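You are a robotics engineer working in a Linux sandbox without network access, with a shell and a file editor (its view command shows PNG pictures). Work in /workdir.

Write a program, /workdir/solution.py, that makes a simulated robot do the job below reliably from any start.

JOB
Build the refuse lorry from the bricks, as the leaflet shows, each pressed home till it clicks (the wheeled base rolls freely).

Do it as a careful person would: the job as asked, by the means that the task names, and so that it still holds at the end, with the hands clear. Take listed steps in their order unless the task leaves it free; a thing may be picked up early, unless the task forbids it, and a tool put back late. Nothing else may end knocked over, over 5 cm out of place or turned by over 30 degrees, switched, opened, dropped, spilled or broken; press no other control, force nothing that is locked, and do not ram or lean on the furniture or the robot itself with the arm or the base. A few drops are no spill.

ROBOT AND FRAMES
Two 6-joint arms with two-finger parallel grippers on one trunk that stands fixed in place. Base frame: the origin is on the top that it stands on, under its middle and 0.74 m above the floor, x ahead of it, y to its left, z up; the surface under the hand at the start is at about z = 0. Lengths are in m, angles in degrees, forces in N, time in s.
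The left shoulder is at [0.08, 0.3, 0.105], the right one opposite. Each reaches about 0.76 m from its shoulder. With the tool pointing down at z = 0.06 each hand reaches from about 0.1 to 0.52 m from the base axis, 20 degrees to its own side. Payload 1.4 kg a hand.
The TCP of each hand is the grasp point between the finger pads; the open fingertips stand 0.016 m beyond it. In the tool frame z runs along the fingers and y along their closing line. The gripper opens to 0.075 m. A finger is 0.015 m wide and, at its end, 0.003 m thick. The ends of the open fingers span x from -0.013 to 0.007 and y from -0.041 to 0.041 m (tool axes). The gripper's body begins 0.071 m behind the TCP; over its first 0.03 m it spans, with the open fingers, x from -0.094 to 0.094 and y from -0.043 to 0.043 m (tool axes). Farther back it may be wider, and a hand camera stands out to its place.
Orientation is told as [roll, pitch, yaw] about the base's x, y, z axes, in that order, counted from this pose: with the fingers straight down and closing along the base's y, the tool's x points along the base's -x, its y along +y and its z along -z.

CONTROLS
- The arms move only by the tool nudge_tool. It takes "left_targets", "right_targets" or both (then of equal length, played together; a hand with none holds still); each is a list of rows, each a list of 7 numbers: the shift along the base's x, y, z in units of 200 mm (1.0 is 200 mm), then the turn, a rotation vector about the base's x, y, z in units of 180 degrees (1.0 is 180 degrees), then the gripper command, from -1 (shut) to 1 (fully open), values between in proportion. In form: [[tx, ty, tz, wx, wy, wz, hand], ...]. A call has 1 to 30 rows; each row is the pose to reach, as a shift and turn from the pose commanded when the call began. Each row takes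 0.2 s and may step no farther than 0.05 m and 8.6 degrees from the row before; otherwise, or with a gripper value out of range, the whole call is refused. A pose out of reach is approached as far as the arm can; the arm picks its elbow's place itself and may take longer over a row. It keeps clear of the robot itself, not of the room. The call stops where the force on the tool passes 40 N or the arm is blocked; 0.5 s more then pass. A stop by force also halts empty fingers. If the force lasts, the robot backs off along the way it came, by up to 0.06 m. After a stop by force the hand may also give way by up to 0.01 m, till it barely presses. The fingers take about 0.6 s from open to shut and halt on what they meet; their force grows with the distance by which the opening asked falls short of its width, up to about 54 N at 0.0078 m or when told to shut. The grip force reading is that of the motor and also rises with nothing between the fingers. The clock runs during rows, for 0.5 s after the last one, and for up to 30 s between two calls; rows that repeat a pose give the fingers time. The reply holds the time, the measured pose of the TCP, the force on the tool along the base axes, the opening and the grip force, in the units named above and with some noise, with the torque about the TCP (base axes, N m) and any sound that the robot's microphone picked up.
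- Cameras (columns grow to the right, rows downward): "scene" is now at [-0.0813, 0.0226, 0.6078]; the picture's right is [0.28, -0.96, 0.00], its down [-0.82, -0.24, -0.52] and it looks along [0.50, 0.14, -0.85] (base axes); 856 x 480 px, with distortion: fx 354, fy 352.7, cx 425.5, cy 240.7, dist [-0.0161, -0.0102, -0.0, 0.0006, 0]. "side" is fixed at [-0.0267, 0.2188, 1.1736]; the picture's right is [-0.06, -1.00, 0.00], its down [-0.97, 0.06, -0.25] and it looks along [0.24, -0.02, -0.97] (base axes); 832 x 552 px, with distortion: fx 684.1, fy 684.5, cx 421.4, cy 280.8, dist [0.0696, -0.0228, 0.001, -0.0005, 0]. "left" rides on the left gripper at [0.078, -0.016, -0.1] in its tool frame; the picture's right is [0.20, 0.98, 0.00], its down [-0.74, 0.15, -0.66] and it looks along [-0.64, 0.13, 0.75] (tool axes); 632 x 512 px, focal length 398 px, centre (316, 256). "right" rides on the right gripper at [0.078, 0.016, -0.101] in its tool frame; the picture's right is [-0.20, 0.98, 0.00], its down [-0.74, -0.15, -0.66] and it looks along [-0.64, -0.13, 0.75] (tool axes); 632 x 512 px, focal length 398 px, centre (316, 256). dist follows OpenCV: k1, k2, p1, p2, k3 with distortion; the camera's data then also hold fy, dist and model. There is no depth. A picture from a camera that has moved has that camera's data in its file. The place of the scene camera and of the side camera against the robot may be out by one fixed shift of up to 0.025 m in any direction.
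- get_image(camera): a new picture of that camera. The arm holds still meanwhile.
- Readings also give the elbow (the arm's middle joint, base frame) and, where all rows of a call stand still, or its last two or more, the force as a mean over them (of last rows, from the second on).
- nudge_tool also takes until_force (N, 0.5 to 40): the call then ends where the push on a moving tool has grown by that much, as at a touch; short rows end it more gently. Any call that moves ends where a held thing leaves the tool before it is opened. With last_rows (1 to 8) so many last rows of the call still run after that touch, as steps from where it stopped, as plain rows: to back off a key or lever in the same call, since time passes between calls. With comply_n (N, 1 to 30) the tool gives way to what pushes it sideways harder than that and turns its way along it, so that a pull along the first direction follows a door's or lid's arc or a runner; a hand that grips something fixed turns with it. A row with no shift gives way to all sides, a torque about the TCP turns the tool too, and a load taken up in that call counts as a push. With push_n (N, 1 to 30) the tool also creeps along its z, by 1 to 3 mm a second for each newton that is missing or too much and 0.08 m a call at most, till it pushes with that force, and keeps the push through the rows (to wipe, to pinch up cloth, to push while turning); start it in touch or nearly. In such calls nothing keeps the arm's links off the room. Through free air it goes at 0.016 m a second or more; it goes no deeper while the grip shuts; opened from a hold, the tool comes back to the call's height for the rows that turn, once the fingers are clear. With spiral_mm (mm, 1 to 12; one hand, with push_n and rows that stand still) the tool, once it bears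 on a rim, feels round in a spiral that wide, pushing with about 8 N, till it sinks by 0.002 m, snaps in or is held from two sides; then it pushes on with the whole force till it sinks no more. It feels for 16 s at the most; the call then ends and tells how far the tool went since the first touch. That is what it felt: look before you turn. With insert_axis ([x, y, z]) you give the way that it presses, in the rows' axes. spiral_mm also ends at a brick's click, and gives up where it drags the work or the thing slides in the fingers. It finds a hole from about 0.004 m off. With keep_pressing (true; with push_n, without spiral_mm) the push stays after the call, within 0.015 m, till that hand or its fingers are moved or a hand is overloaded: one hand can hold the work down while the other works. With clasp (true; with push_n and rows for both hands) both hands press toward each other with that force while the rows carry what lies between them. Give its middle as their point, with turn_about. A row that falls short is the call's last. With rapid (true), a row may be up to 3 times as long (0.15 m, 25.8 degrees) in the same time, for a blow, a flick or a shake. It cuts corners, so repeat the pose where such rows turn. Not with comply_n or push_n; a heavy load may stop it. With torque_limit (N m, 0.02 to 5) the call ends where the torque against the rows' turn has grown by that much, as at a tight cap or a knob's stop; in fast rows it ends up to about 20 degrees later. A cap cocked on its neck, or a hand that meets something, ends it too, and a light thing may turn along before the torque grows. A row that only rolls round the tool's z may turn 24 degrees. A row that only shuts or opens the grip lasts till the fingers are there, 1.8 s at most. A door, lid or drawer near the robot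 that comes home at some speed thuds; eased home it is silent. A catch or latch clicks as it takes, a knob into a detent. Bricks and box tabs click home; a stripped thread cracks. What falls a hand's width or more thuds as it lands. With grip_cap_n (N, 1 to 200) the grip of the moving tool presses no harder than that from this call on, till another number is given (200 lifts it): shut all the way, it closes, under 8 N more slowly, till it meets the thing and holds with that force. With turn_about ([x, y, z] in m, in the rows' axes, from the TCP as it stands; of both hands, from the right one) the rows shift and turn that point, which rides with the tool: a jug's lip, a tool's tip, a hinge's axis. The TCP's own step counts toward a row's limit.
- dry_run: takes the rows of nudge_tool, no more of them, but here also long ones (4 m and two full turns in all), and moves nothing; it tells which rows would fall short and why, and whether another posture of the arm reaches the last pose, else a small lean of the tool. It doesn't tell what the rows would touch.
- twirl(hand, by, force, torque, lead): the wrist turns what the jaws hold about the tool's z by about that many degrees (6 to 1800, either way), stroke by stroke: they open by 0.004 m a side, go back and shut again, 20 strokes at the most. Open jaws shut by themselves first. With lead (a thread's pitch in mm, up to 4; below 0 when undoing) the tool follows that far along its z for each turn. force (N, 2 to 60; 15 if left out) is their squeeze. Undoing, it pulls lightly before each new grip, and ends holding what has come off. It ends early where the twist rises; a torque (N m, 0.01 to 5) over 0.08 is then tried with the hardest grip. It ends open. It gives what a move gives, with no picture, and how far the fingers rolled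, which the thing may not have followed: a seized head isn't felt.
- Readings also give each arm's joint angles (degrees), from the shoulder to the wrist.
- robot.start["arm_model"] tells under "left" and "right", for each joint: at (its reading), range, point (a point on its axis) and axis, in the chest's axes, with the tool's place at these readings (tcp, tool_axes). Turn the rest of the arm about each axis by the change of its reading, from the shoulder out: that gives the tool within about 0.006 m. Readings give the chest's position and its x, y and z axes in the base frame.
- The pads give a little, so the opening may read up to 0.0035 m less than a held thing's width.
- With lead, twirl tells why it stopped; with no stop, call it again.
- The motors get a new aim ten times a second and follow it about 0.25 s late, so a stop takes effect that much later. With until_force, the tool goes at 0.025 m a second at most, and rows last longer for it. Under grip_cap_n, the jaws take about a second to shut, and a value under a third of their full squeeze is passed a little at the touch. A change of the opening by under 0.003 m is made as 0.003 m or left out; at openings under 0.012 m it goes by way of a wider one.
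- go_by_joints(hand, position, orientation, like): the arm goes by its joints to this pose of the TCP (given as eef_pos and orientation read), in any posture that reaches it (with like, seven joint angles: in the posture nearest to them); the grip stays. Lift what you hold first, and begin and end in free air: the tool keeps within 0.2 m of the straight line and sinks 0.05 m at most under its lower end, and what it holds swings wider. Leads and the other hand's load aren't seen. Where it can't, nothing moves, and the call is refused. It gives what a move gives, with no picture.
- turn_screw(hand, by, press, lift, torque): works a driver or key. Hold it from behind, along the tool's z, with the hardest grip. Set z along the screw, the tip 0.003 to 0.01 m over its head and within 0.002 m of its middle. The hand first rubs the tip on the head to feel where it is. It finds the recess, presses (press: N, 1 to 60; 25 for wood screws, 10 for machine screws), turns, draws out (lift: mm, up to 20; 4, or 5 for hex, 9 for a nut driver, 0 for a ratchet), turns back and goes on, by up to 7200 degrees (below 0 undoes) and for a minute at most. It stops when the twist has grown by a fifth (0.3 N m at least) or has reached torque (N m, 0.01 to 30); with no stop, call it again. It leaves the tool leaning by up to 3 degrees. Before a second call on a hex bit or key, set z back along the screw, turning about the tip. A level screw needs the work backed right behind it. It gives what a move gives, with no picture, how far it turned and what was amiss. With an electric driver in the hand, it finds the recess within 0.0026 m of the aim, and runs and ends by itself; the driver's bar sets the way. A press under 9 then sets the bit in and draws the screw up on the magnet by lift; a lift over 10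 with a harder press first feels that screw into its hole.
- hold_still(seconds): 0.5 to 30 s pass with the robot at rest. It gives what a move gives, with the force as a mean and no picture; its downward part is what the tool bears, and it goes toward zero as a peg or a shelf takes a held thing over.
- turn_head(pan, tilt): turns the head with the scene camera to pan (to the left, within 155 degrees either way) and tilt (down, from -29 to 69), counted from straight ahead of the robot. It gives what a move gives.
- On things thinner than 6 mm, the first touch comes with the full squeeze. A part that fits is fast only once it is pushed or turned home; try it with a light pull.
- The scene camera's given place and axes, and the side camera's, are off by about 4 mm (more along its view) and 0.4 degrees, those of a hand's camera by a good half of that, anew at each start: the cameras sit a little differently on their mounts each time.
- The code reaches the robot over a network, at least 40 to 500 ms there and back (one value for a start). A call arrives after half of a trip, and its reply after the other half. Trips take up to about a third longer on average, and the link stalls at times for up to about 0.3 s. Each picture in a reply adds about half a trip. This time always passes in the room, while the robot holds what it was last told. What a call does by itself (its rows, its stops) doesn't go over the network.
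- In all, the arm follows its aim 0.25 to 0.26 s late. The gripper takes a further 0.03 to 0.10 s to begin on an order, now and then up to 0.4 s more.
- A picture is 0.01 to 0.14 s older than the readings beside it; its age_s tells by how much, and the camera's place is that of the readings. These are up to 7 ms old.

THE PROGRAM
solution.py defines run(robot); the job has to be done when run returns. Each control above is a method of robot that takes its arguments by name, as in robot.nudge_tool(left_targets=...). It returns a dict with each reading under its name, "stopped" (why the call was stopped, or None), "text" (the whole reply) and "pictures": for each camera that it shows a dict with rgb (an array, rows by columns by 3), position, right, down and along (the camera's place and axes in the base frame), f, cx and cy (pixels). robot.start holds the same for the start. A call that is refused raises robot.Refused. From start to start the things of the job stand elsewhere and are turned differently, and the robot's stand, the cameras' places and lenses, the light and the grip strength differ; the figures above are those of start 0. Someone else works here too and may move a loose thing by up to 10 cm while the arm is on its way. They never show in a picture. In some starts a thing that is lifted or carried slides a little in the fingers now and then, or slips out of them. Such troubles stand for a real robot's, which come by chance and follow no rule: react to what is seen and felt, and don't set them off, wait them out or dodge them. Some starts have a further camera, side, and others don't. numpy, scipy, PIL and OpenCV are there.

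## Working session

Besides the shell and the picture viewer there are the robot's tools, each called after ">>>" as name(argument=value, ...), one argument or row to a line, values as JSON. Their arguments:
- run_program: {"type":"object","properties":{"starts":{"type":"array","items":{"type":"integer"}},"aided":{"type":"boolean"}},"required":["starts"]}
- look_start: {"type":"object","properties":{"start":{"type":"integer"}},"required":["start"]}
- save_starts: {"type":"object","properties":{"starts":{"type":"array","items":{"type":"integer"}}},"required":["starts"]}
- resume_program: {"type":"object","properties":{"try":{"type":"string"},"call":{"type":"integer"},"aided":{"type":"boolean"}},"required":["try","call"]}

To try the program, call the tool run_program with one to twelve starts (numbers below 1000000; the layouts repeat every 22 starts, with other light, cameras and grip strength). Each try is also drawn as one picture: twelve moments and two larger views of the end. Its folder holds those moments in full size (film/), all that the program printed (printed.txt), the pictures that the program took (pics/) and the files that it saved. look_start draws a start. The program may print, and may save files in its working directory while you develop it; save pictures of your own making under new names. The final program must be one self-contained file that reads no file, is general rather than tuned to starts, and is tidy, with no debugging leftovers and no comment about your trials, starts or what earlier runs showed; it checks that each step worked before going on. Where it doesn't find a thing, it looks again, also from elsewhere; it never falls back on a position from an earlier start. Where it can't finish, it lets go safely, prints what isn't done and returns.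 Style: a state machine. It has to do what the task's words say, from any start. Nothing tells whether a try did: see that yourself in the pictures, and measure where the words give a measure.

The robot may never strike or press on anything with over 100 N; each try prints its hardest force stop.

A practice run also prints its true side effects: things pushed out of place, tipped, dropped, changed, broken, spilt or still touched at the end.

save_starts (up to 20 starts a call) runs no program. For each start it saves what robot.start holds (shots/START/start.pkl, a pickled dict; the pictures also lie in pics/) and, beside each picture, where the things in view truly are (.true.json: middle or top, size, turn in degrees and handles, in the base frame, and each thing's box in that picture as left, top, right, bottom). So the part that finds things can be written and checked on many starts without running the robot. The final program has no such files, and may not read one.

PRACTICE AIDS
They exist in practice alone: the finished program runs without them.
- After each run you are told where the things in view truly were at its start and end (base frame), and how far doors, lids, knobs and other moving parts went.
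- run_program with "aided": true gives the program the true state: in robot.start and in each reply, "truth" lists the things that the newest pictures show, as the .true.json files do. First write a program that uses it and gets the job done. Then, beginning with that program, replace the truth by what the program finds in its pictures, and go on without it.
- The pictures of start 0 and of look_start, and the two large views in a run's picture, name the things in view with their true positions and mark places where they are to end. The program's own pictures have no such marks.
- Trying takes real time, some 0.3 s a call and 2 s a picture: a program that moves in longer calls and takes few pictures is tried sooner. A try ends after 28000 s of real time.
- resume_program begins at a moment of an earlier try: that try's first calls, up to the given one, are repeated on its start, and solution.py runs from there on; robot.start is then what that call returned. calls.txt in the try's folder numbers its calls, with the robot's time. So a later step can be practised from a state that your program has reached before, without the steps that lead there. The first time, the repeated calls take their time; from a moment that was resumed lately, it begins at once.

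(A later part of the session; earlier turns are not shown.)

```bash
cd /workdir; cat dev/src/50_arm.py
```

```text
# ---------------------------------------------------------------- one arm

def joint_path(stops):
    """Joint readings from stop to stop, with a pause at each so that no corner is cut."""
    path = []
    for start, end in zip(stops, stops[1:]):
        count = int(np.abs((end - start) / [5, 5, 5, 7, 7, 7]).max() / DEG) + 1
        path += [start + (end - start) * (i + 1) / count for i in range(count)] + [end]
    return path


def tucked(swing, twist=0.0):
    return np.array([swing, -15 * DEG, 5 * DEG, -10 * DEG, 0, twist])


PARKED = np.array([0, -10, -45, -10, 0, 0]) * DEG


class Load:
    """A thing in the hand; seat is its pose in the tool frame."""

    SNUG = np.diag(np.square([0.25 * MM] * 3 + [0.35 * DEG] * 3))
    SLIDING = np.diag(np.square([4 * MM, 1.5 * MM, 4 * MM, 0.8 * DEG, 6 * DEG, 0.8 * DEG]))

    def __init__(self, thing, seat):
        self.thing, self.seat, self.score = thing, seat, None
        self.reference = None

    @cached_property
    def points(self):
        hull = self.thing.shape.hull()
        steps = [np.linspace(a, b, int((b - a) / 0.02) + 2) for a, b in zip(hull.min(0), hull.max(0))]
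        grid = np.array(list(itertools.product(*steps)))
        return grid if self.thing.kind is BASE else np.r_[hull, grid[Solid(hull).distance(grid) < 0.1 * MM]]

    def balls(self):
        return np.c_[apply(self.seat, self.points), np.zeros(len(self.points))]

    def sits_well(self):
        """Whether a part is held squarely enough, and near enough to its middle, to be built in."""
        kind, tool = self.thing.kind, inv(self.seat)
        tips = apply(tool, TIP * UP)
        aside = -tips[:2] @ tool[:2, 0]
        low, high = (5 * MM, 15 * MM) if kind.height > PLATE else (-2.5 * MM, 4 * MM)
        near, far = (-2 * MM, 4.5 * MM) if kind.width < 20 * MM else (-8 * MM, 7 * MM)
        return tool[2, 2] < -np.cos(5 * DEG) and low < tips[2] < high and near < aside < far

    def sight(self, view, mount, screens=()):
        """Fits the thing in a picture: where it sat before or, failing that, wherever it may have slid."""
        shape, fit = self.thing.shape, Fit(inv(mount) @ self.seat)
        if self.reference is not None:
            fit = view.fit(shape, self.reference, self.reference, self.SNUG, screens, (3, 3, 2, 2))
        if self.reference is None or fit.share > 0.3 and fit.score < self.score - 0.1:
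            to_thing = adjoint(inv(self.seat))
            starts = [inv(mount) @ pose(ry(turn * DEG), (0, 0, sink * MM)) @ self.seat
                      for turn in (0, -6, 6, -14, 14) for sink in (-3, 0, 4, 9)]
            starts = sorted((view.slide(shape, start, 30, screens) for start in starts), key=lambda s: -s[0])
            rival = max((view.fit(shape, start, inv(mount) @ self.seat, to_thing @ self.SLIDING @ to_thing.T, screens)
                         for _, start in starts[:4]), key=lambda found: found.score)
            if rival.score > fit.score + 0.05:
                fit, self.reference, self.score = rival, rival.seen, rival.score
        self.seat = mount @ fit.seen
        return fit


class Arm:
    """Moves one arm in terms of its joint readings, making up for the joints' friction."""

    def __init__(self, robot, side, world):
        self.robot, self.side, self.world = robot, side, world
        self.foot = np.r_[robot.start["arm_model"][side]["point"][0][:2], robot.start["chest position"][2]]
        self.other, self.load = None, None
        self.slack, self.grip = np.zeros(6), 1.0
        self.trail, self.chance = [], np.random.default_rng(0)
        self.break_away = np.tile([1, 1, 1, 0.9, 1.15, 1.0], (2, 1)) * DEG
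        self.pulse, self.skew, self.at_rest = None, np.zeros(6), False
        self.take(robot.start)
        self.aim = self.q.copy()
        mount = inv(forward(self.q, self.foot)) @ camera_pose(robot.start["pictures"][side])
        self.calibration = Calibration(world.estimate, self.foot, mount, self.q)

    def take(self, reply):
        roll, pitch, yaw = np.array(reply[self.side + "_orientation"]) * DEG
        self.q = inverse(pose(rz(yaw) @ ry(pitch) @ rx(roll) @ DOWN, reply[self.side + "_eef_pos"]), self.foot)
        self.gap = reply[self.side + "_finger_gap"]
        self.force = np.array(reply[self.side + "_contact_force"])
        self.world.listen(reply)
        self.at_rest = False
        return reply

    def tool(self):
        return self.calibration.tool(self.q, self.slack)

    def solve(self, T, margin=0.0):
        """The readings at which the TCP truly has the pose T, or None where it cannot."""
        q = self.calibration.readings_for(T)
        if q is None or (q < LOWEST + margin).any() or (q > HIGHEST - margin).any():
            return None
        return q

    def eased(self, T):
        """The pose T, leaning outward as far as the wrist's range demands."""
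        q = self.calibration.readings_for(T)
        if q is None:
            return T
        lean = rz(q[0])[:, 1] * -max(q[3] - HIGHEST[3] + 1 * DEG, 0)
        return pose(exp6(np.r_[0, 0, 0, lean])[:3, :3] @ T[:3, :3], T[:3, 3])

    def look(self, background=None):
        """A picture, with the load fitted in it; background is a thing that may hide a part of the load."""
        view = View(self.robot.get_image(camera=self.side)["pictures"][self.side])
        view.calibration, view.slack = self.calibration, self.slack
        view.q = inverse(view.camera @ inv(self.calibration.stated_mount), self.foot)
        # The camera's stated place tells the joints more finely than the readings do, but a little askew.
        if self.at_rest:
            self.skew = view.q - self.q
        self.q = view.q - self.skew
        self.learn_friction()
        if not self.calibration.fingers_seen and self.gap > OPENING - 0.5 * MM:
            self.calibration.learn_seat(view)
        mount = self.calibration.mount()
        view.camera = self.calibration.tool(view.q, self.slack) @ mount
        view.screens = [solid.moved(inv(mount)) for solid in finger_solids(self.gap)]
        view.last_row = int(0.8 * view.height)
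        if self.load is not None:
            solids = [] if background is None else background.shape.solids
            view.load = self.load.sight(view, mount, [s.moved(inv(view.camera) @ background.place()) for s in solids])
            view.screens += [solid.moved(view.load.seen) for solid in self.load.thing.shape.solids]
            if self.load.thing.shape.studs:
                studs = np.array(self.load.thing.shape.studs) - UP * STUD / 2
                view.screens.append(box_round(studs, np.array([STUD_OUTER, STUD_OUTER, STUD / 2])).moved(view.load.seen))
        return view

    # Keeping clear of things.

    def bulk(self):
        """Two boxes round the arm as it stands parked, which it does whenever the other one moves."""
        points, axes, T = chain(PARKED, self.foot)
        links = link_balls(points, axes)[:, :3]
        column = np.r_[links[:3], [self.foot * [1, 1, 0]]]
        reach = np.r_[links[2:], apply(T, hand_balls(self.gap, self.side)[:, :3])]
        return [box_round(group, 0.045) for group in (column, reach)]

    def obstacles(self, margin, without=(), close=False):
        """What the arm has to keep clear of. For work close among things their true bodies count, not their bulk."""
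        room, wary = self.world.room, self.world.wary
        things = [(thing.bodies(), margin) if close else (thing.bulk(), margin + (4 * MM + wary / 2) * (thing.kind is BASE))
                  for thing in self.world.things if thing not in without]
        return Obstacles((room.fixtures, margin + room.doubt + wary), (room.plates, margin),
                         (room.mast + self.other.bulk(), 20 * MM + wary), *things)

    def balls(self, gap=None, load=None):
        """The hand, with its load, as balls in the tool frame."""
        balls, load = hand_balls(self.gap if gap is None else gap, self.side), load or self.load
        return balls if load is None else np.r_[balls, load.balls()]

    def lowest(self, T, balls):
        return (apply(T, balls[:, :3])[:, 2] - balls[:, 3]).min()

    def clearances(self, q, balls, obstacles, floor=None):
        """The room that the arm has at q from each obstacle, from a floor and from its own upper arm."""
        floor = self.world.floor() if floor is None else floor
        points, axes, T = self.calibration.chain(q)
        hand = np.c_[apply(T, balls[:, :3]), balls[:, 3]]
        return np.r_[obstacles.clearances(np.r_[hand, link_balls(points, axes)]), (hand[:, 2] - hand[:, 3]).min() - floor,
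                     self.elbow_room(points, hand) - 48 * MM - self.world.wary, outreach(q) - 50 * MM]

    def clearance(self, q, balls, obstacles, floor=None):
        return self.clearances(q, balls, obstacles, floor).min()

    def elbow_room(self, points, hand):
        ways = ((points[0] * [1, 1, 0], points[0]), (points[1], points[2]))
        return min((segment_distance(hand[:, :3], a, b) - hand[:, 3]).min() for a, b in ways)

    def permits(self, path):
        """Asks the robot, where the hand comes near its body, whether it would follow a path."""
        body, balls = Obstacles((self.world.room.mast + self.other.bulk(), 0)), hand_balls(OPENING, self.side)
        for q in path:
            points, _, T = chain(q, self.foot)
            hand = np.c_[apply(T, balls[:, :3]), balls[:, 3]]
            if min(self.elbow_room(points, hand) - 40 * MM, body.clearances(hand).min()) < 50 * MM:
                chosen = [path[i] for i in np.unique(np.linspace(0, len(path) - 1, 30).round().astype(int))]
                reply = self.robot.dry_run(**{self.side + "_targets": self.rows(chosen)})
                return "every row is in reach" in reply["text"]
        return True

    @staticmethod
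    def detours(start, goal):
        """Stops by way of which the arm may get from start to goal, the plainest first."""
        yield []
        for back in (10, 20):
            lift = np.array([0, -back * DEG, 0, 0, 0, 0])
            yield from ([start + lift], [goal + lift], [start + lift, goal + lift])
        for first, second in itertools.product((start[5], goal[5]), repeat=2):
            yield [tucked(start[0], first), tucked(goal[0], second)]

    def ways(self, goal):
        """The stops of free paths to the readings goal. Close to its two ends a path may be as cramped as they are."""
        balls, obstacles = self.balls(), self.obstacles(15 * MM)
        ends = [(end, self.clearances(end, balls, obstacles)) for end in (self.q, goal)]

        def clear(stops):
            for q in joint_path(stops):
                needs = [room - 2 * MM + 0.04 * max(np.abs(q - end).max() - 0.1, 0) for end, room in ends]
                if (self.clearances(q, balls, obstacles) < np.minimum(np.minimum(*needs), 0)).any():
                    return False
            return True

        def way_out(end):
            stops = np.clip(end + self.chance.normal(0, 20 * DEG, (150, 6)), LOWEST, HIGHEST)
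            return next(([stop] for stop in stops if self.clearance(stop, balls, obstacles) > 10 * MM
                         and clear([end, stop])), [])

        for attempt in range(14):
            first = [self.q] + ([] if attempt == 0 else self.trail if attempt % 6 == 3 else way_out(self.q))
            last = (way_out(goal) if attempt else []) + [goal]
            yield from itertools.islice(filter(clear, (first + stops + last for stops in self.detours(first[-1], last[0]))), 2)

    def travel(self, goal, onward=()):
        """Goes to the readings goal through free air; onward is the way that is to follow from there."""
        for stops in itertools.islice(self.ways(goal), 3 if onward else 8):
            if self.permits(joint_path(stops) + list(onward)):
                self.trail = stops[-2::-1][:4]
                return self.cross([self.q] + joint_path(stops))
        raise Trouble(f"the {self.side} arm has no free way")

    def cross(self, path):
        """Follows a path that should be free; if the arm meets something after all, it goes back the way it came."""
        try:
            self.follow(path[1:])
        except Bump:
            self.follow(path[np.abs(path - self.q).max(1).argmin()::-1])
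            raise

    def reaches(self, goal):
        """Tries to go to the readings goal, and tells whether it got there."""
        try:
            self.travel(goal)
        except Bump:
            raise
        except Trouble:
            note("reaches:", __import__("sys").exc_info()[1])
            self.settle()
            return False
        return True

    def hover_for(self, T, rise, balls, obstacles):
        """A pose, higher by rise, from which the hand can come straight to the pose T; or None."""
        for back in (UP, UP - T[:3, 2], -T[:3, 2])[:1 if T[2, 2] < -0.999 else 3]:
            stops = [shift(*back / back[2] * rise * share) @ T for share in (0, 0.2, 0.45, 1)]
            readings = (self.solve(stop, 2 * DEG) for stop in stops)
            if all(q is not None and self.clearance(q, balls, obstacles, -1 * MM) > 0 for q in readings):
                return stops[-1]
        return None

    def is_parked(self):
        return np.abs(self.q - PARKED).max() < 3 * DEG

    def park(self):
        if not self.is_parked():
            self.travel(PARKED)

    def vantage(self, point, twist, pitch, roll=0, distance=0.075):
        """Free readings from which the camera has a point before the fingertips; or None."""
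        R = rz(bearing(point - self.foot)) @ ry(pitch * DEG) @ rx(roll * DEG) @ rz(twist * DEG) @ DOWN
        q = self.solve(pose(R, point - R @ [0, 0, distance]))
        free = q is not None and self.clearance(q, self.balls(), self.obstacles(15 * MM)) > 0
        return q if free else None

    def rise(self, height):
        """Lifts the hand straight up or, where that is out of reach, by the shoulder alone."""
        if height < 0:
            return
        try:
            path = self.line(self.tool(), self.eased(shift(z=height) @ self.tool()), 0.01)
        except Trouble:
            lever = np.linalg.norm((self.tool()[:3, 3] - self.foot)[:2])
            path = joint_path([self.q, self.q - [0, height / max(lever, 0.25), 0, 0, 0, 0]])
        self.follow(path)

    def set_down(self):
        """Lowers a load on to whatever is under it, lets go and rises."""
        if self.load is not None:
            balls = self.load.balls()[:, :3]
            sinking = (shift(z=-depth) @ self.tool() for depth in np.arange(0, 0.4, 3 * MM))
            below = self.obstacles(0.0)
            end = next(T for T in sinking if min(below.distance(apply(T, balls)).min(), apply(T, balls)[:, 2].min()) < 0)
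            self.glide(end, 0.006)
            self.load = None
            self.set_gap(self.gap + 16 * MM)
            self.rise(60 * MM)

    # Moving.

    def rows(self, aims):
        """Joint aims as the robot's rows; a turn is counted on past half a revolution."""
        origin, turn, rows = forward(self.aim, self.foot), np.zeros(3), []
        for T in (forward(aim, self.foot) for aim in aims):
            short = rotvec(T[:3, :3] @ origin[:3, :3].T) / np.pi
            long = short - 2 * short / max(np.linalg.norm(short), 1e-9)
            turn = long if np.linalg.norm(long - turn) < np.linalg.norm(short - turn) else short
            rows.append(np.r_[(T[:3, 3] - origin[:3, 3]) / 0.2, turn, self.grip].tolist())
        return rows

    def send(self, aims):
        """Plays joint aims, one a row, splitting rows and calls where they would be too long."""
        steps, last, self.pulse = [], self.aim, None
        for aim in aims:
            step = log6(inv(forward(last, self.foot)) @ forward(aim, self.foot))
            count = int(max(np.linalg.norm(step[:3]) / 0.042, np.linalg.norm(step[3:]) / (7.5 * DEG))) + 1
            steps += [last + (aim - last) * (i + 1) / count for i in range(count)]
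            last = aim
        while steps:
            turns = np.array([np.linalg.norm(row[3:6]) for row in self.rows(steps[:30])])
            count = len(turns) if turns.max() < 0.9 else int(np.argmax(turns >= 0.9))
            reply = self.take(self.robot.nudge_tool(**{self.side + "_targets": self.rows(steps[:count])}))
            self.aim, steps = steps[count - 1], steps[count:]
            if reply["stopped"] or "out of reach" in reply["text"]:
                self.aim = self.q.copy()
                why = reply["stopped"] or "out of reach"
                raise (Bump if "force" in why or "blocked" in why else Trouble)(f"the {self.side} arm fell short: {why}")

    def follow(self, path, press=0.0):
        """Runs through joint readings, pressing down with a force; each aim leads by the lag of the moving joints."""
        aims, last, lead = [], self.q, np.zeros(6)
        for q in path:
            moving = np.abs(q - last) > 0.12 * DEG
            lead = np.where(moving, np.sign(q - last), lead)
            last = np.where(moving, q, last)
            aim = self.leaning(q, press) + lead * FRICTION_LAG
            aim[0] += lead[0] * 0.18 * DEG
            aims.append(np.clip(aim, LOWEST - 1.5 * DEG, HIGHEST + 0.5 * DEG))
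        self.slack = np.where(lead != 0, lead, self.slack)
        self.send(aims)

    def glide(self, end, pace=0.01):
        self.follow(self.line(self.tool(), end, pace))

    def settle(self):
        """Aims at where the arm is, which stops its creeping and rids the aim of its gathered error."""
        T = forward(self.q, self.foot)
        angles = Rotation.from_matrix(T[:3, :3] @ DOWN).as_euler("xyz", degrees=True)
        try:
            aim = self.q
            self.take(self.robot.go_by_joints(hand=self.side, position=T[:3, 3].tolist(), orientation=angles.tolist()))
            self.aim = aim
        except self.robot.Refused:
            self.send([self.q] * 3)
        self.at_rest = True

    def lift_a_little(self, height):
        """Lifts the hand by the shoulder alone, aiming higher and higher till it has come up."""
        start, turn = self.q, height / np.linalg.norm((self.tool()[:3, 3] - self.foot)[:2])
        for extra in np.arange(0, 3, 0.5) * DEG:
            self.follow([start - [0, turn + extra, 0, 0, 0, 0]] * 3)
            if start[1] - self.q[1] > 0.7 * turn:
                break
        self.settle()

    def flick(self, change):
        """Turns the wrist's three joints by small angles; the smallest need a pulse that breaks their friction."""
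        start, change = self.q, np.r_[0, 0, 0, change]
        way = np.sign(change)
        self.slack = np.where(way != 0, way, self.slack)
        if np.abs(change).max() > 0.7 * DEG:
            return self.send([start] + [start + change + way * FRICTION_LAG * 1.1] * 4 + [start + change])
        kick = way * self.break_away[(way > 0).astype(int), np.arange(6)]
        self.send([start, start + kick + change / 0.45, start + change / 2])
        self.pulse = start, change

    def learn_friction(self):
        """Sets the next pulses by how far the last one has turned the joints."""
        if self.pulse is not None:
            (start, change), self.pulse = self.pulse, None
            way = np.sign(change)
            moved, which = way * (self.q - start), ((way > 0).astype(int), np.arange(6))
            short = np.where(moved < 0.25 * np.abs(change), 0.2 * DEG,
                             np.clip(np.abs(change) - moved, -0.15 * DEG, 0.15 * DEG))
            self.break_away[which] = np.clip(self.break_away[which] + short * np.abs(way), 0.5 * DEG, 2.2 * DEG)
            note("    flick", change[3:] / DEG, (self.q - start)[3:] / DEG, self.break_away[which][3:] / DEG)

    def readings(self, T):
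        q = self.solve(T)
        if q is None:
            raise Trouble("a pose is out of reach")
        return q

    def line(self, start, end, pace):
        """Joint readings along the straight way between two true poses."""
        step = log6(inv(start) @ end)
        count = int(max(np.linalg.norm(step[:3]) / pace, np.linalg.norm(step[3:]) / (6 * DEG))) + 1
        return [self.readings(between(start, end, (i + 1) / count)) for i in range(count)]

    def leaning(self, q, force, point=None):
        """The aim at which the arm, held at the readings q, presses down with a force at a point or its fingertips."""
        point = apply(self.calibration.tool(q), TIP * UP) if point is None else point
        return q - self.calibration.jacobian(q, point)[2] * force / STIFFNESS

    def touch_down(self, stoop):
        """Lets the hand down by the shoulder alone till it bears lightly. Returns the readings to lean from."""
        q = self.q + [0, stoop + 1.1 * DEG, 0, 0, 0, 0]
        self.send([self.q, (self.q + q) / 2, q] + [q + [0, 0.7 * DEG, 0, 0, 0, 0]] * 4)
        return q

    def tipping(self, point):
        """The turns of the joints that tip the hand outward about a point, for each radian."""
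        return np.linalg.solve(self.calibration.jacobian(self.q, point), np.r_[0, 0, 0, -rz(self.q[0])[:, 1]])

    def bear_down(self, q, point, force, tip=0.0):
        """Leans on a point till the force is read or the point gives way, tipping the hand outward meanwhile."""
        asked, height, turn = 4.0, self.tool()[2, 3], self.tipping(point) * tip
        more = force - 8 - asked
        for _ in range(4):
            ramp = np.r_[np.linspace(asked, asked + more, int(more / 4) + 2)[1:], [asked + more] * 2]
            self.send([self.leaning(q, push, point) + turn * min(push / 28, 1) for push in ramp])
            asked, more = asked + more, min(force - self.force[2], force + 10 - asked - more)
            note("  lean", round(asked), self.world.clicks, self.force, (self.q - q) / DEG)
            note("  sank", round((height - self.tool()[2, 3]) / MM, 1))
            if more < 2 or height - self.tool()[2, 3] > 18 * MM:
                break

    def ask_gap(self, gap):
        self.grip = float(np.clip(2 * gap / OPENING - 1, -1, 1))

    def set_gap(self, gap):
        self.ask_gap(gap)
        self.send([self.q] * 5)

    def correction(self, have, want, q=None):
        """The turns of the shoulder and the wrist that bring a pose that rides on the hand to another."""
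        miss = np.r_[want[:3, 3] - have[:3, 3], rotvec(want[:3, :3] @ have[:3, :3].T)[2]]
        J = self.calibration.jacobian(self.q if q is None else q, have[:3, 3])
        return np.linalg.solve(J[np.ix_([0, 1, 2, 5], [1, 3, 4, 5])], miss)
```

```bash
cd /workdir; cat dev/src/70_plans.py
```

```text
# ---------------------------------------------------------------- planning where to grip and where to put down

class Grasp:
    """A pose of the tool over a thing's spot on the table; rest is how the thing is to lie when it is set down.

    With no width it is the pose in which the shut fingers press on the thing's top.
    """

    def __init__(self, tool, width, tips, rest, true=False):
        self.tool, self.width, self.tips, self.rest, self.true = tool, width, tips, rest, true
        self.opening = min(width + 16 * MM, OPENING) if width else 0.0


def off_middle(kind):
    """How far from a part's middle it is held for building, away from the camera's side.

    A slim part is held clear of its neighbour. One that goes over an axle is held inside it, lest the lorry tip.
    """
    if kind.width < 20 * MM:
        return 1 * MM
    return -3.5 * MM * any(slot.kind is kind and slot.over_axle and kind.form != "round" for slot in LEAFLET)


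def grasps(thing):
    """The ways to grip a thing, the plainest first. The true ones serve for building."""
    kind, lie, found = thing.kind, thing.lie, []
    size = np.abs(lie[:3, :3]) @ [kind.length, kind.width, kind.height]
    if kind.form == "round":
        size = np.minimum(size, kind.length)
    for quarter, tilt, offset in itertools.product(range(4), range(-48, 49, 8), (0, -1, 1)):
        free, width = size[:2] if quarter % 2 == 0 else size[1::-1]
        by_ends = width > kind.length - 1 * MM
        tips = 9 * MM if size[2] > 10 * MM and (by_ends or kind is not SLOPE) else 1.5 * MM
        along = offset * (free / 2 - 8 * MM)
        if kind is BASE:
            tips, along = max(19 * MM, thing.top() - 70 * MM), offset * 10 * MM
        elif by_ends and thing.upright() and (offset == tilt == 0 or kind.width < 20 * MM):
            along = off_middle(kind)
        across_studs = abs(lie[1 - quarter % 2, 2]) > 0.1
        if width < OPENING - 8 * MM and not across_studs and (offset == 0 or free > 20 * MM and kind is not BEACON):
            tip = (along, 0, tips + 7 * MM * abs(np.sin(tilt * DEG)))
            tool = thing.rest @ inv(lie) @ flat(0, 0, quarter * np.pi / 2) @ pose(ry(tilt * DEG) @ DOWN, tip)
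            grasp = Grasp(tool @ shift(z=-TIP), width, tips + tool[2, 3] - tip[2], lie,
                          by_ends and tilt == offset == 0 and thing.upright())
            if abs(tool[2, 1]) < 0.45:
                found.append((abs(tilt) / 16 + 2 * abs(offset) + 0.4 * (not by_ends) + 8 * abs(tool[2, 1]), grasp))
    return [grasp for _, grasp in sorted(found, key=lambda pair: pair[0])]


def next_grasps(thing):
    """The grasps that bring a part on: those for building or, if it has tumbled, those that turn it toward upright."""
    if thing.upright() or thing.perched:
        return [grasp for grasp in grasps(thing) if grasp.true or thing.perched]
    found, lean = [], thing.lean()
    target = 90 * DEG if lean > 100 * DEG else 0.0
    for short, grasp, way in itertools.product((0, 10 * DEG), grasps(thing), (-1, 1)):
        turn = exp6(np.r_[0, 0, 0, grasp.tool[:3, 1] * way * (lean - target - short)])
        rest = thing.kind.resting((turn @ thing.rest)[:3, :3])
        balls = hand_balls(grasp.opening, "left")
        heights = apply(rest @ inv(thing.rest) @ grasp.tool, balls[:, :3])[:, 2] - balls[:, 3]
        if abs(rest[2, 2] - np.cos(target + short)) < 0.01 and abs(rest[2, 0]) < 0.8 and heights.min() > 0:
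            found.append(Grasp(grasp.tool, grasp.width, grasp.tips, rest))
    return found


def touches(thing, arm):
    """The ways to press the shut fingers on a thing's top, the plainest first."""
    found, spot = [], thing.spot()
    corners = np.array([(x, y, 16) for x in (-7, 7) for y in (-3, 3)]) * MM
    for pitch, roll, twist in itertools.product((30, 15, 0, -15, -30, -44, -57), range(-40, 41, 20), range(-110, 111, 55)):
        R = rz(bearing(spot[:3, 3] - arm.foot)) @ ry(pitch * DEG) @ rx(roll * DEG) @ rz(twist * DEG) @ DOWN
        tips = corners @ R.T
        lowest = np.average(tips, axis=0, weights=np.exp(-tips[:, 2] / (2 * MM)))
        tool = inv(spot) @ pose(R, spot[:3, 3] + thing.top() * UP - [*lowest[:2], tips[:, 2].min()])
        found.append((abs(pitch) + abs(roll) + abs(twist) / 10, Grasp(tool, 0.0, thing.top(), thing.rest)))
    return [grasp for _, grasp in sorted(found, key=lambda pair: pair[0])]


def rise_over(thing, grasp):
    return max(60 * MM, max(thing.top(), thing.canopy) + 20 * MM - grasp.tips)


class Errand:
    """An arm is to take a thing by a grasp and bring it to a spot on the table or, with none, into the lorry."""

    def __init__(self, arm, thing, grasp, spot=None):
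        self.arm, self.thing, self.grasp, self.spot = arm, thing, grasp, spot
        self.aim = None
        self.may_be_fast = self.balked = self.to_tip = False


class Planner:
    """Works out errands from the map."""

    GROUND, ELBOW_ROOM, NEAR = box((-0.064, -0.047, -1), (0.064, 0.047, 1)), 35 * MM, 0.12

    def __init__(self, world, builder, lorry):
        self.world, self.builder, self.lorry = world, builder, lorry
        self.site = None
        self.failures = []

    def failed_before(self, arm, T):
        return any(side == arm.side and np.abs(T - known)[:3, :3].max() < 0.1
                   and np.abs(T - known)[:3, 3].max() < 12 * MM for side, known in self.failures)

    def usable(self, arm, thing, candidates, spot=None, margin=3 * MM):
        """Those of the candidate grasps that an arm can come down to, with the thing at its own spot or another."""
        spot = thing.spot() if spot is None else spot
        if np.linalg.norm(spot[:3, 3] - arm.foot) > 0.8:
            return
        obstacles = arm.obstacles(margin, [thing], thing.perched)
        for grasp in candidates:
            T = spot @ grasp.tool
            if not self.failed_before(arm, T) and arm.hover_for(
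                    T, rise_over(thing, grasp), arm.balls(grasp.opening), obstacles) is not None:
                yield grasp

    @staticmethod
    def put_pose(arm, load, grasp, spot):
        """The tool's pose that rests a load at a spot or, where the fingertips stick out below it, just over it."""
        T = spot @ grasp.rest @ inv(load.seat)
        return shift(z=max(-arm.lowest(T, hand_balls(grasp.opening, arm.side)), 0)) @ T

    def can_put(self, arm, load, grasp, spot, obstacles):
        T = self.put_pose(arm, load, grasp, spot)
        return not self.failed_before(arm, T) and arm.hover_for(
            T, rise_over(load.thing, grasp), arm.balls(grasp.opening, load), obstacles) is not None

    def free_spots(self, arm, thing, for_builder):
        """Spots on the table with room round them, those that suit the arms best first."""
        cells = self.world.cells[self.world.room.is_open(self.world.cells, 50 * MM)]
        others = [solid for other in self.world.things if other is not thing for solid in other.bulk()]
        site = self.lorry.spot() if self.site is None else self.site
        room = Obstacles((others, 0), ([self.GROUND.moved(site)], self.ELBOW_ROOM)).distance(cells + 3 * MM * UP)
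        room -= np.hypot(thing.kind.length, thing.kind.width) / 2
        reaches = [np.linalg.norm((cells - user.foot)[:, :2], axis=1) for user in (arm, self.builder)]
        cost = np.abs(reaches[0] - 0.32) + np.abs(reaches[1] - 0.32) * (2 if for_builder else 0.3)
        cost += 3 * np.maximum(0.03 - room, 0) + 0.2 * np.linalg.norm(cells - thing.middle(), axis=1)
        cost += np.maximum(0.18 - np.linalg.norm(cells - site[:3, 3], axis=1), 0)
        allowed = (room > 4 * MM) & (reaches[0] > 0.2) & (reaches[0] < 0.6)
        if for_builder:
            allowed &= (reaches[1] > 0.2) & (reaches[1] < 0.44)
        for point in thing.taken_from[-3:] + [thing.middle()] if for_builder else []:
            allowed &= np.linalg.norm(cells - point, axis=1) > 25 * MM
        for other in thing.hinders:
            allowed &= np.linalg.norm(cells - other.middle(), axis=1) > self.NEAR
        chosen = []
        for cell in cells[allowed][np.argsort(cost[allowed])]:
            if len(chosen) < 25 and all(np.linalg.norm(cell - other) > 25 * MM for other in chosen):
                chosen.append(cell)
        return chosen

    def spot_for(self, arm, load, grasp, for_builder):
        """Where an arm can put a load down; if it is for the builder, so that he can take it on from near there."""
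        obstacles, wanted = arm.obstacles(8 * MM, [load.thing]), next_grasps(load.thing)[:12] if for_builder else []
        heading = bearing((grasp.rest @ inv(load.seat))[:3, 1])
        for cell in self.free_spots(arm, load.thing, for_builder):
            for twist in (0, -30, 30, -60, 60, -90, 90):
                spot = flat(*cell[:2], bearing(cell - arm.foot) + (90 + twist) * DEG - heading)
                near = [shift(x * MM, y * MM) @ spot for x, y in ((-6, 0), (6, 0), (0, -6), (0, 6)) if for_builder]
                if self.can_put(arm, load, grasp, spot, obstacles) and all(
                        any(self.usable(self.builder, load.thing, wanted, other)) for other in near):
                    return spot
        return None

    def arms_for(self, thing):
        return sorted((self.builder, self.builder.other), key=lambda arm: np.linalg.norm(thing.middle() - arm.foot))

    def carry(self, thing, arms, candidates, for_builder):
        """An errand that brings a thing to a free spot."""
        for arm in arms:
            for grasp in itertools.islice(self.usable(arm, thing, candidates), 4):
                spot = self.spot_for(arm, Load(thing, inv(grasp.tool) @ thing.rest), grasp, for_builder)
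                if spot is not None:
                    return Errand(arm, thing, grasp, spot)
        return None

    def first_errand(self, things, *choices):
        """The first errand that one of these ways finds for one of these things: at ease, or else in cramped room."""
        for ways in choices:
            for wary, way, thing in itertools.product((World.WARY, 0.0), ways, things):
                self.world.wary = wary
                errand = way(thing)
                if errand is not None:
                    return errand
        return None

    def fetch(self, things):
        """The next errand on the way to having one of these parts in the builder's hand; or None."""
        things = sorted(things, key=lambda thing: np.linalg.norm(thing.middle() - self.lorry.middle()))
        return self.first_errand(things, (self.pick, self.ferry), (self.put_aside,), (self.drag,), (self.make_room,))

    def pick(self, thing):
        if not thing.upright():
            return self.carry(thing, [self.builder], next_grasps(thing), False)
        return next((Errand(self.builder, thing, grasp) for grasp in self.usable(self.builder, thing, next_grasps(thing))), None)

    def ferry(self, thing):
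        return self.carry(thing, self.arms_for(thing), grasps(thing), True)

    def put_aside(self, thing):
        return self.carry(thing, self.arms_for(thing), grasps(thing), False)

    def drag(self, thing):
        """An errand that draws a thing, which is too far or too hemmed in to be gripped, toward the open table."""
        room, here = self.world.room, thing.spot()
        fixed = Obstacles((room.fixtures + room.plates + room.mast, 0))
        loose = Obstacles(([solid for other in self.world.things if other is not thing for solid in other.bulk()], 0))

        def ease(point):
            reach = min(np.linalg.norm((point - foot)[:2]) for foot in room.feet)
            return min(fixed.distance(point[None] + 5 * MM * UP)[0], 0.15) - 2 * max(reach - 0.5, 0)

        def is_free(way):
            body = apply(thing.place(), thing.shape.points[::8]) * [1, 1, 0] + 3 * MM * UP
            rooms = [np.minimum(fixed.distance(body + way * share), loose.distance(body + way * share)).min()
                     for share in np.linspace(0, 1, 6)]
            return min(rooms[1:]) > min(rooms[0] - 1 * MM, 8 * MM) and room.on_table(body + way).all()

        # A tall, slim part would topple if it were drawn broadside.
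        slim = thing.upright() and thing.kind.width < thing.kind.height
        turns = (-12, 0, 12, 168, 180, 192) if slim else range(0, 360, 20)
        ways = [here[:3, :3] @ rz(turn * DEG) @ [length, 0, 0] for turn in turns for length in (0.04, 0.08)]
        ways = [way for way in sorted(ways, key=lambda way: -ease(here[:3, 3] + way))
                if ease(here[:3, 3] + way) > ease(here[:3, 3]) + 8 * MM and is_free(way)]
        for arm in self.arms_for(thing):
            candidates = list(itertools.islice(self.usable(arm, thing, touches(thing, arm)), 20))
            for way in ways:
                halfway = self.usable(arm, thing, candidates, shift(*way / 2) @ here)
                for grasp in self.usable(arm, thing, halfway, shift(*way) @ here):
                    return Errand(arm, thing, grasp, shift(*way) @ here)
        return None

    def make_room(self, thing):
        """An errand that takes away one of a thing's neighbours."""
        for other in sorted(self.world.things, key=lambda other: np.linalg.norm(other.middle() - thing.middle())):
            if other not in (thing, self.lorry) and np.linalg.norm(other.middle() - thing.middle()) < self.NEAR:
                other.hinders = [thing]
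                errand = self.put_aside(other)
                if errand is not None:
                    return errand
        return None

    # The building site.

    def facing(self, spot):
        """How far a lorry at this spot is from standing broadside to the builder."""
        return wrap(flat_terms(spot)[2] - bearing(spot[:3, 3] - self.builder.foot) + np.pi / 2)

    def serves(self, spot, slots, margin):
        """Whether the builder can bring the parts to these slots of a lorry at this spot."""
        arm, room = self.builder, self.world.room
        obstacles = Obstacles((room.fixtures, room.doubt + margin), (room.mast, 20 * MM + margin))
        balls = arm.balls(OPENING)
        for slot in slots:
            seat = inv(pose(rz(np.pi / 2) @ DOWN, (0, 0, 8 * MM + TIP)))
            for turn in (0, np.pi) if slot.kind is SLOPE else (0,):
                T = spot @ slot.pose_for(seat) @ flat(0, 0, turn) @ inv(seat)
                high = arm.eased(shift(z=max(15 * MM, (0.145 if slot.step > 7 else 0.1) - T[2, 3])) @ T)
                for q in (arm.solve(T), arm.solve(shift(z=10 * MM) @ T, 1.5 * DEG + margin * 4), arm.solve(high)):
                    if q is None or arm.clearance(q, balls, obstacles, 0) < 15 * MM + margin:
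                        return False
        return True

    def in_the_way(self, spot):
        ground = self.GROUND.moved(spot)
        return [thing for thing in self.world.things if thing.kind is not BASE
                and ground.distance(thing.bulk()[0].corners).min() < self.ELBOW_ROOM]

    def choose_site(self, slots, shunned=None):
        """The spot where the lorry is best built: broadside to the builder, with few things to clear away."""
        foot, here = self.builder.foot, self.lorry.spot()
        spots = [flat(*(foot + rz(swing * DEG) @ [reach, 0, 0])[:2], (swing - 90 + askew) * DEG)
                 for swing in range(-90, 91, 6) for reach in (0.28, 0.3, 0.32, 0.34) for askew in (0, -12, 12)]
        corners = BASE.shape.corners()
        spots = [spot for spot in spots if self.world.room.is_open(apply(spot, corners), 30 * MM).all()]

        def cost(spot):
            return (len(self.in_the_way(spot)) + abs(self.facing(spot)) + 10 * abs(np.linalg.norm((spot[:3, 3] - foot)[:2]) - 0.31)
                    + 2 * np.linalg.norm(spot[:3, 3] - here[:3, 3]) + 8 * max(0.2 - abs(spot[1, 3]), 0))

        ranked = sorted([(cost(spot) + 1, spot) for spot in spots]
                        + [(cost(here), here)] * bool(abs(self.facing(here)) < 20 * DEG), key=lambda pair: pair[0])
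        for margin, (_, spot) in itertools.product((10 * MM, 3 * MM, -3 * MM), ranked):
            if shunned not in self.in_the_way(spot) and self.serves(spot, slots, margin):
                if spot is here or self.shift_lorry(spot) is not None:
                    return spot
        raise Trouble("there is no place to build the lorry")

    def shift_lorry(self, spot):
        lorry = self.lorry
        obstacles = self.builder.obstacles(5 * MM, [lorry] + self.in_the_way(spot))
        turns = (0, np.pi) if lorry.shape is BASE.shape else (0,)
        for grasp, turn in itertools.product(itertools.islice(self.usable(self.builder, lorry, grasps(lorry)), 6), turns):
            if self.can_put(self.builder, Load(lorry, inv(grasp.tool)), grasp, spot @ flat(0, 0, turn), obstacles):
                return Errand(self.builder, lorry, grasp, spot @ flat(0, 0, turn))
        return None

    def tilting_path(self, way):
        """Readings that tilt the lorry in the builder's hand toward one end, low over a free spot."""
        arm = self.builder
        balls, obstacles = arm.balls(), arm.obstacles(10 * MM)
        cells = self.free_spots(arm, self.lorry, False) + [self.lorry.middle()]
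        for cell, height, lean in itertools.product(cells, (0.06, 0.08, 0.1), (15, 30)):
            level = arm.eased(flat(*cell[:2], bearing(cell - arm.foot) - np.pi / 2) @ shift(z=height) @ inv(arm.load.seat))
            start = arm.solve(level)
            if start is not None:
                tilted = arm.calibration.tool(start + np.array([-27 * way, 0, 0, -lean, 68 * way, 0]) * DEG)
                end = arm.solve(pose(tilted[:3, :3], level[:3, 3]))
                path = [] if end is None else [start] + joint_path([start, end])
                if path and all(arm.clearance(q, balls, obstacles, 12 * MM) > 0 for q in path):
                    return path
        raise Trouble("there is no room to tilt the lorry")
```

```bash
cd /workdir; cat dev/src/80_job.py | head -330
```

```text
# ---------------------------------------------------------------- the job, as a state machine

class Job:
    """Each state is a method that does one step, checks it and returns the next state."""

    HOVER = STUD + 5 * MM
    TRIMS = np.array([(0, 0), (0, 0.3), (0.6, 0), (-0.5, 0), (0, 0), (0.6, -0.6), (1.2, 0.3), (0, 0.8)]) * MM
    PATIENCE = 25

    def __init__(self, robot):
        self.robot, self.world = robot, World()
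        self.arms = [Arm(robot, side, self.world) for side in ("left", "right")]
        self.arms[0].other, self.arms[1].other = self.arms[::-1]
        self.scouts, self.planner, self.lorry, self.errand = None, None, None, None
        self.to_do = list(LEAFLET)
        self.site_ready = self.unchecked = self.may_be_laden = False
        self.setbacks = self.errands = self.presses = self.snags = self.bumps = 0
        self.stoop, self.spots, self.excused = 0.0, None, 0

    def run(self, state):
        while state is not None:
            try:
                state = state()
            except Exception as trouble:
                print(f"{state.__name__}: {trouble}")
                note(*([] if isinstance(trouble, Trouble) else [__import__("traceback").format_exc()]))
                self.setbacks, self.bumps = self.setbacks + 1, self.bumps + isinstance(trouble, Bump)
                state = self.recover if self.setbacks < self.PATIENCE and self.bumps < 5 else self.give_up
        for slot in self.to_do:
            print(f"Not done: step {slot.step}, {slot.kind.name}.")
        if self.unheard() > 0:
            print(f"Not sure: {self.unheard()} of the parts built in gave no click.")

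    # Getting to know the table.

    def view_room(self):
        for arm in self.arms:
            arm.follow(joint_path([arm.q, tucked(arm.q[0]), PARKED]))
        views = []
        for pan in (-35, 5, 45):
            self.robot.turn_head(pan=pan + 9 * (self.setbacks % 4), tilt=52 - 4 * (self.setbacks % 3))
            views.append(View(self.robot.get_image(camera="scene")["pictures"]["scene"]))
        world = self.world
        world.room = Room(views, [arm.foot for arm in self.arms])
        bare = np.any([view.sample(~grown(~view.colours["table"], 2), world.cells) for view in views], axis=0)
        world.unseen = np.where(bare, 0.15, 1.0) * world.room.is_open(world.cells, 8 * MM)
        self.scouts = [Scout(arm) for arm in self.arms]
        return self.search

    def search(self):
        self.scouts.sort(key=lambda scout: scout.arm.is_parked())
        for _ in range(60):
            if self.world.perched() or not self.world.missing():
                self.may_be_laden = False
                return self.study_base if self.planner is None else self.decide
            if self.world.room.doubt > Room.SURE and len(self.world.things) > 14:
                self.world.room.register(self.world.things)
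            (gain, q), (other_gain, other_q) = (scout.best() for scout in self.scouts)
            if other_gain > 4 * gain:
                self.scouts.reverse()
                gain, q = other_gain, other_q
            if gain < 0.3:
                if self.may_be_laden and self.site_ready and self.lorry in self.world.things:
                    return self.plan_tipping
                self.may_be_laden = True
                self.world.doubt(np.zeros(3), 2.0)
                self.world.fallen.update(self.world.missing())
                continue
            self.scouts[0].visit(q)
        raise Trouble("not found: " + ", ".join(kind.name for kind in self.world.missing()))

    def study_base(self):
        """The arm nearer to the base builds; it looks at the base from all sides to learn its own errors."""
        self.lorry = self.world.all_of(BASE)[0]
        self.world.base_found = True
        arm = min(self.arms, key=lambda arm: np.linalg.norm(self.lorry.middle() - arm.foot))
        self.world.room.register(self.world.things)
        arm.other.park()
        for angles in ((0, -10, 0), (-50, -25, 15), (-95, -8, -15), (40, -30, -15), (95, -8, 15)):
            q = arm.vantage(self.lorry.middle() + DECK * UP, *angles)
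            if q is not None and arm.reaches(q):
                self.world.survey(arm.look())
        self.planner = Planner(self.world, arm, self.lorry)
        return self.decide

    # Deciding what comes next.

    def decide(self):
        planner, self.errand, self.world.wary = self.planner, None, World.WARY
        if self.world.lost_lorry is not None:
            return self.search
        if self.unchecked:
            return self.inspect
        if not self.world.perched():
            if self.site_ready and self.spots_to_tamp():
                return self.tamp
            if not self.to_do:
                return self.finish
            if self.world.missing():
                return self.search
        self.errands += 1
        if self.errands > 2 * self.PATIENCE or self.snags > 2:
            return self.give_up
        if self.world.perched():
            return self.choose_part
        if self.lorry.shape is BASE.shape and abs(planner.facing(self.lorry.spot())) > np.pi / 2:
            self.lorry.put(self.lorry.place() @ flat(0, 0, np.pi), Thing.LOOSE / 10)
        if self.site_ready and not (abs(planner.facing(self.lorry.spot())) < 35 * DEG
                                    and planner.serves(self.lorry.spot(), self.to_do[:1], -5 * MM)):
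            self.site_ready, planner.site = False, None
        if not self.site_ready:
            return self.prepare_site
        planner.site = self.lorry.spot()
        return self.choose_part

    def choose_part(self):
        """A part that lies on other things goes first. If the lorry bars the way to a part, the lorry is moved."""
        planner, things = self.planner, self.world.perched() or self.world.all_of(self.to_do[0].kind)
        self.errand = planner.fetch(things)
        if self.errand is not None:
            return self.reach
        planner.failures.clear()
        barred = next((thing for thing in planner.in_the_way(self.lorry.spot()) if thing in things), None)
        if barred is None:
            self.world.lose(things[0])
            raise Trouble(f"no hand can get at the {things[0].kind.name}")
        if barred.perched:
            return self.plan_tipping
        planner.site, self.site_ready = planner.choose_site(self.to_do, barred), False
        return self.decide

    def spots_to_tamp(self):
        """While a click is lacking, the open spots are tamped in turn: once, and twice more on the complete lorry."""
        self.excused = min(self.excused, max(self.unheard(), 0))
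        if self.unheard() <= self.excused:
            self.spots = None
        elif self.spots is None:
            self.spots = self.open_spots() * (1 if self.to_do else 2)
        elif not self.spots:
            self.spots, self.excused = None, self.unheard()
        return self.spots

    def prepare_site(self):
        planner = self.planner
        if planner.site is None:
            planner.site = planner.choose_site(self.to_do)
        for thing in planner.in_the_way(planner.site):
            self.errand = planner.first_errand([thing], (planner.put_aside,))
            if self.errand is not None:
                return self.reach
        miss = flat_terms(inv(planner.site) @ self.lorry.spot())
        if np.hypot(*miss[:2]) < 15 * MM and abs(miss[2]) < 10 * DEG:
            self.site_ready = True
            return self.decide
        self.errand = planner.shift_lorry(planner.site)
        if self.errand is None:
            planner.site = None
            raise Trouble("the lorry can't be brought to its site")
        return self.reach

    # Taking a thing and putting it down.

    def hover_pose(self):
        arm, thing, grasp = self.errand.arm, self.errand.thing, self.errand.grasp
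        hover = arm.hover_for(thing.spot() @ grasp.tool, rise_over(thing, grasp), arm.balls(grasp.opening),
                              arm.obstacles(1 * MM, [thing], thing.perched))
        if hover is None:
            raise Trouble(f"the way to the {thing.kind.name} is no longer free")
        return hover

    def confirm(self, arm, thing):
        """Looks again to make sure that the thing is still there, and tells how far off it was."""
        before = thing.middle()
        self.world.survey(arm.look())
        if thing not in self.world.things or thing.last_seen != self.world.looks:
            self.world.lose(thing)
            raise Trouble(f"the {thing.kind.name} is not where it was")
        return np.linalg.norm(thing.middle() - before)

    def reach(self):
        arm, thing, grasp = self.errand.arm, self.errand.thing, self.errand.grasp
        arm.other.park()
        arm.ask_gap(grasp.opening)
        hover = self.hover_pose()
        self.errand.aim = thing.spot() @ grasp.tool
        arm.travel(arm.readings(hover), arm.line(hover, shift(z=-4 * MM) @ self.errand.aim, 0.015))
        if self.confirm(arm, thing) > 15 * MM:
            return self.decide
        return self.descend if grasp.width else self.drag

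    def drag(self):
        """Presses the shut fingers lightly on the thing, a little behind its middle, and draws it along the table."""
        arm, thing, grasp, spot = self.errand.arm, self.errand.thing, self.errand.grasp, self.errand.spot
        way = spot[:3, 3] - thing.middle()
        self.planner.failures.append((arm.side, self.errand.aim))
        start = shift(*unit(way) * -3 * MM) @ thing.spot() @ grasp.tool
        end = shift(*way) @ start
        path = arm.line(arm.tool(), start, 0.008)
        arm.follow(path)
        note("touch", show(inv(start) @ arm.tool()), arm.force)
        arm.follow(path[-1:] * 4 + arm.line(start, end, 0.005), press=3.0)
        note("dragged", show(inv(end) @ arm.tool()), arm.force)
        thing.put(shift(*way) @ thing.place(), Thing.LOOSE / 3)
        arm.rise(50 * MM)
        self.confirm(arm, thing)
        return self.decide

    def descend(self):
        """Stops just over the thing for a last look and a trim, then puts the fingers down beside it."""
        arm, thing, grasp = self.errand.arm, self.errand.thing, self.errand.grasp
        hover, goal = self.hover_pose(), thing.spot() @ grasp.tool
        back = (hover - goal)[:3, 3] / rise_over(thing, grasp)
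        poised = shift(*back * (thing.top() + 6 * MM - grasp.tips))
        arm.glide(poised @ goal, 0.008)
        if self.confirm(arm, thing) > 8 * MM:
            arm.glide(hover)
            return self.decide
        goal = thing.spot() @ grasp.tool
        note("poised", show(inv(poised @ goal) @ arm.tool()))
        for _ in range(3):
            aside = log6(inv(poised @ goal) @ arm.tool())[1]
            if abs(aside) < 1.5 * MM:
                break
            arm.flick(arm.correction(arm.tool(), arm.tool() @ shift(y=-aside))[1:])
        bent = (arm.q - arm.readings(poised @ goal)) * [1, 0, 0, 0, 1, 1]
        note("trimmed", show(inv(poised @ goal) @ arm.tool()))
        low = shift(z=-3 * MM if grasp.tips < 3 * MM else 0) @ goal
        arm.follow([q + bent for q in arm.line(poised @ goal, low, 0.005)])
        note("down", show(inv(goal) @ arm.tool()), arm.force)
        if (arm.tool() - goal)[2, 3] > (2.2 * MM if grasp.tips < 3 * MM else 5 * MM):
            raise Trouble(f"the fingers did not get down beside the {thing.kind.name}")
        return self.grip

    def grip(self):
        arm, thing, grasp = self.errand.arm, self.errand.thing, self.errand.grasp
        hover = self.hover_pose()
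        arm.set_gap(0)
        if abs(arm.gap + 1.5 * MM - grasp.width) > 2.5 * MM:
            raise Trouble(f"the fingers closed to {arm.gap / MM:.0f} mm on the {thing.kind.name}")
        low, seat = arm.tool()[2, 3], inv(arm.tool()) @ thing.place()
        seat[1, 3] = 0
        try:
            arm.glide(hover, 0.012)
        except Trouble:
            if arm.tool()[2, 3] < low + 20 * MM:
                self.snags += 1
                raise Trouble(f"the {thing.kind.name} is stuck fast")
            arm.settle()
        arm.load, self.errand.aim, self.snags = Load(thing, seat), None, 0
        self.world.things.remove(thing)
        thing.taken_from.append(thing.middle())
        fit = arm.look().load
        note("held", arm.gap, round(fit.score, 2), show(grasp.tool @ arm.load.seat @ inv(thing.rest)))
        if fit.score < 0.45:
            raise Trouble(f"the {thing.kind.name} does not show in the hand")
        if self.errand.spot is None:
            return self.bring
        return self.tip_out if self.errand.to_tip else self.put_down

    def put_down(self):
        arm, thing, grasp, spot = self.errand.arm, self.errand.thing, self.errand.grasp, self.errand.spot

        def way():
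            goal = self.planner.put_pose(arm, arm.load, grasp, spot)
            hover = arm.hover_for(goal, rise_over(thing, grasp), arm.balls(grasp.opening), arm.obstacles(3 * MM))
            if hover is None:
                raise Trouble(f"there is no room for the {thing.kind.name}")
            return goal, hover

        goal, hover = way()
        self.errand.aim = goal
        arm.travel(arm.readings(hover), arm.line(hover, shift(z=-4 * MM) @ goal, 0.015))
        self.world.survey(arm.look())
        goal, hover = way()
        near = between(goal, hover, 0.25)
        try:
            arm.follow(arm.line(arm.tool(), near, 0.012) + arm.line(near, shift(z=-2.5 * MM) @ goal, 0.004))
        except Bump:
            arm.settle()
        note("put", show(inv(goal) @ arm.tool()), arm.force)
        place, early = arm.tool() @ arm.load.seat, (arm.tool() - goal)[2, 3] > 7 * MM
        if early and self.errand.may_be_fast:
            # The part was fast after all, and the lorry has come along.
            self.lorry.put(place @ inv(self.slot_goal()), Thing.LOOSE)
            self.world.forget(self.lorry)
            return self.release
        if early and not self.errand.balked:
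            self.errand.balked = True
            raise Trouble(f"something lies under the {thing.kind.name}")
        arm.load = None
        self.world.things.append(thing)
        if grasp.rest is thing.rest:
            thing.put(place, Thing.LOOSE / 10)
        else:
            thing.lay(place)
        if early:
            self.world.lose(thing)
        arm.set_gap(grasp.opening)
        arm.glide(hover)
        self.world.survey(arm.look())
        return self.decide

    # Building a part in.

    def slot_goal(self):
        return self.to_do[0].pose_for(self.errand.arm.load.seat)

    def clear_height(self):
        return self.lorry.top() + 14 * MM - self.to_do[0].pose[2, 3]

    def tool_at(self, height):
        arm = self.errand.arm
        return arm.eased(self.lorry.place() @ shift(z=height) @ self.slot_goal() @ inv(arm.load.seat))

    def sight_lorry(self, roam=2 * MM, strain=0.0):
        """A picture and the lorry's fit in it; strain allows for an arm that bends under load."""
        arm, world, lorry = self.planner.builder, self.world, self.lorry
        view = arm.look(lorry)
        fit = world.find(view, lorry, roam, strain, 0.7 * DEG)
        if roam > 5 * MM:
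            fit = world.off_by_a_stud(view, lorry.shape, fit)
            if fit.score < 0.53:
                world.forget(lorry)
                raise Trouble("the lorry is not where it was")
        if not strain and fit.score > 0.45:
            world.estimate.loosen(lorry.index, Thing.LOOSE / 50)
            world.absorb(view, lorry, fit)
        self.scores = round(fit.score, 2), round(fit.share, 2), *((round(view.load.score, 2), round(view.load.share, 2)) if arm.load else ())
```

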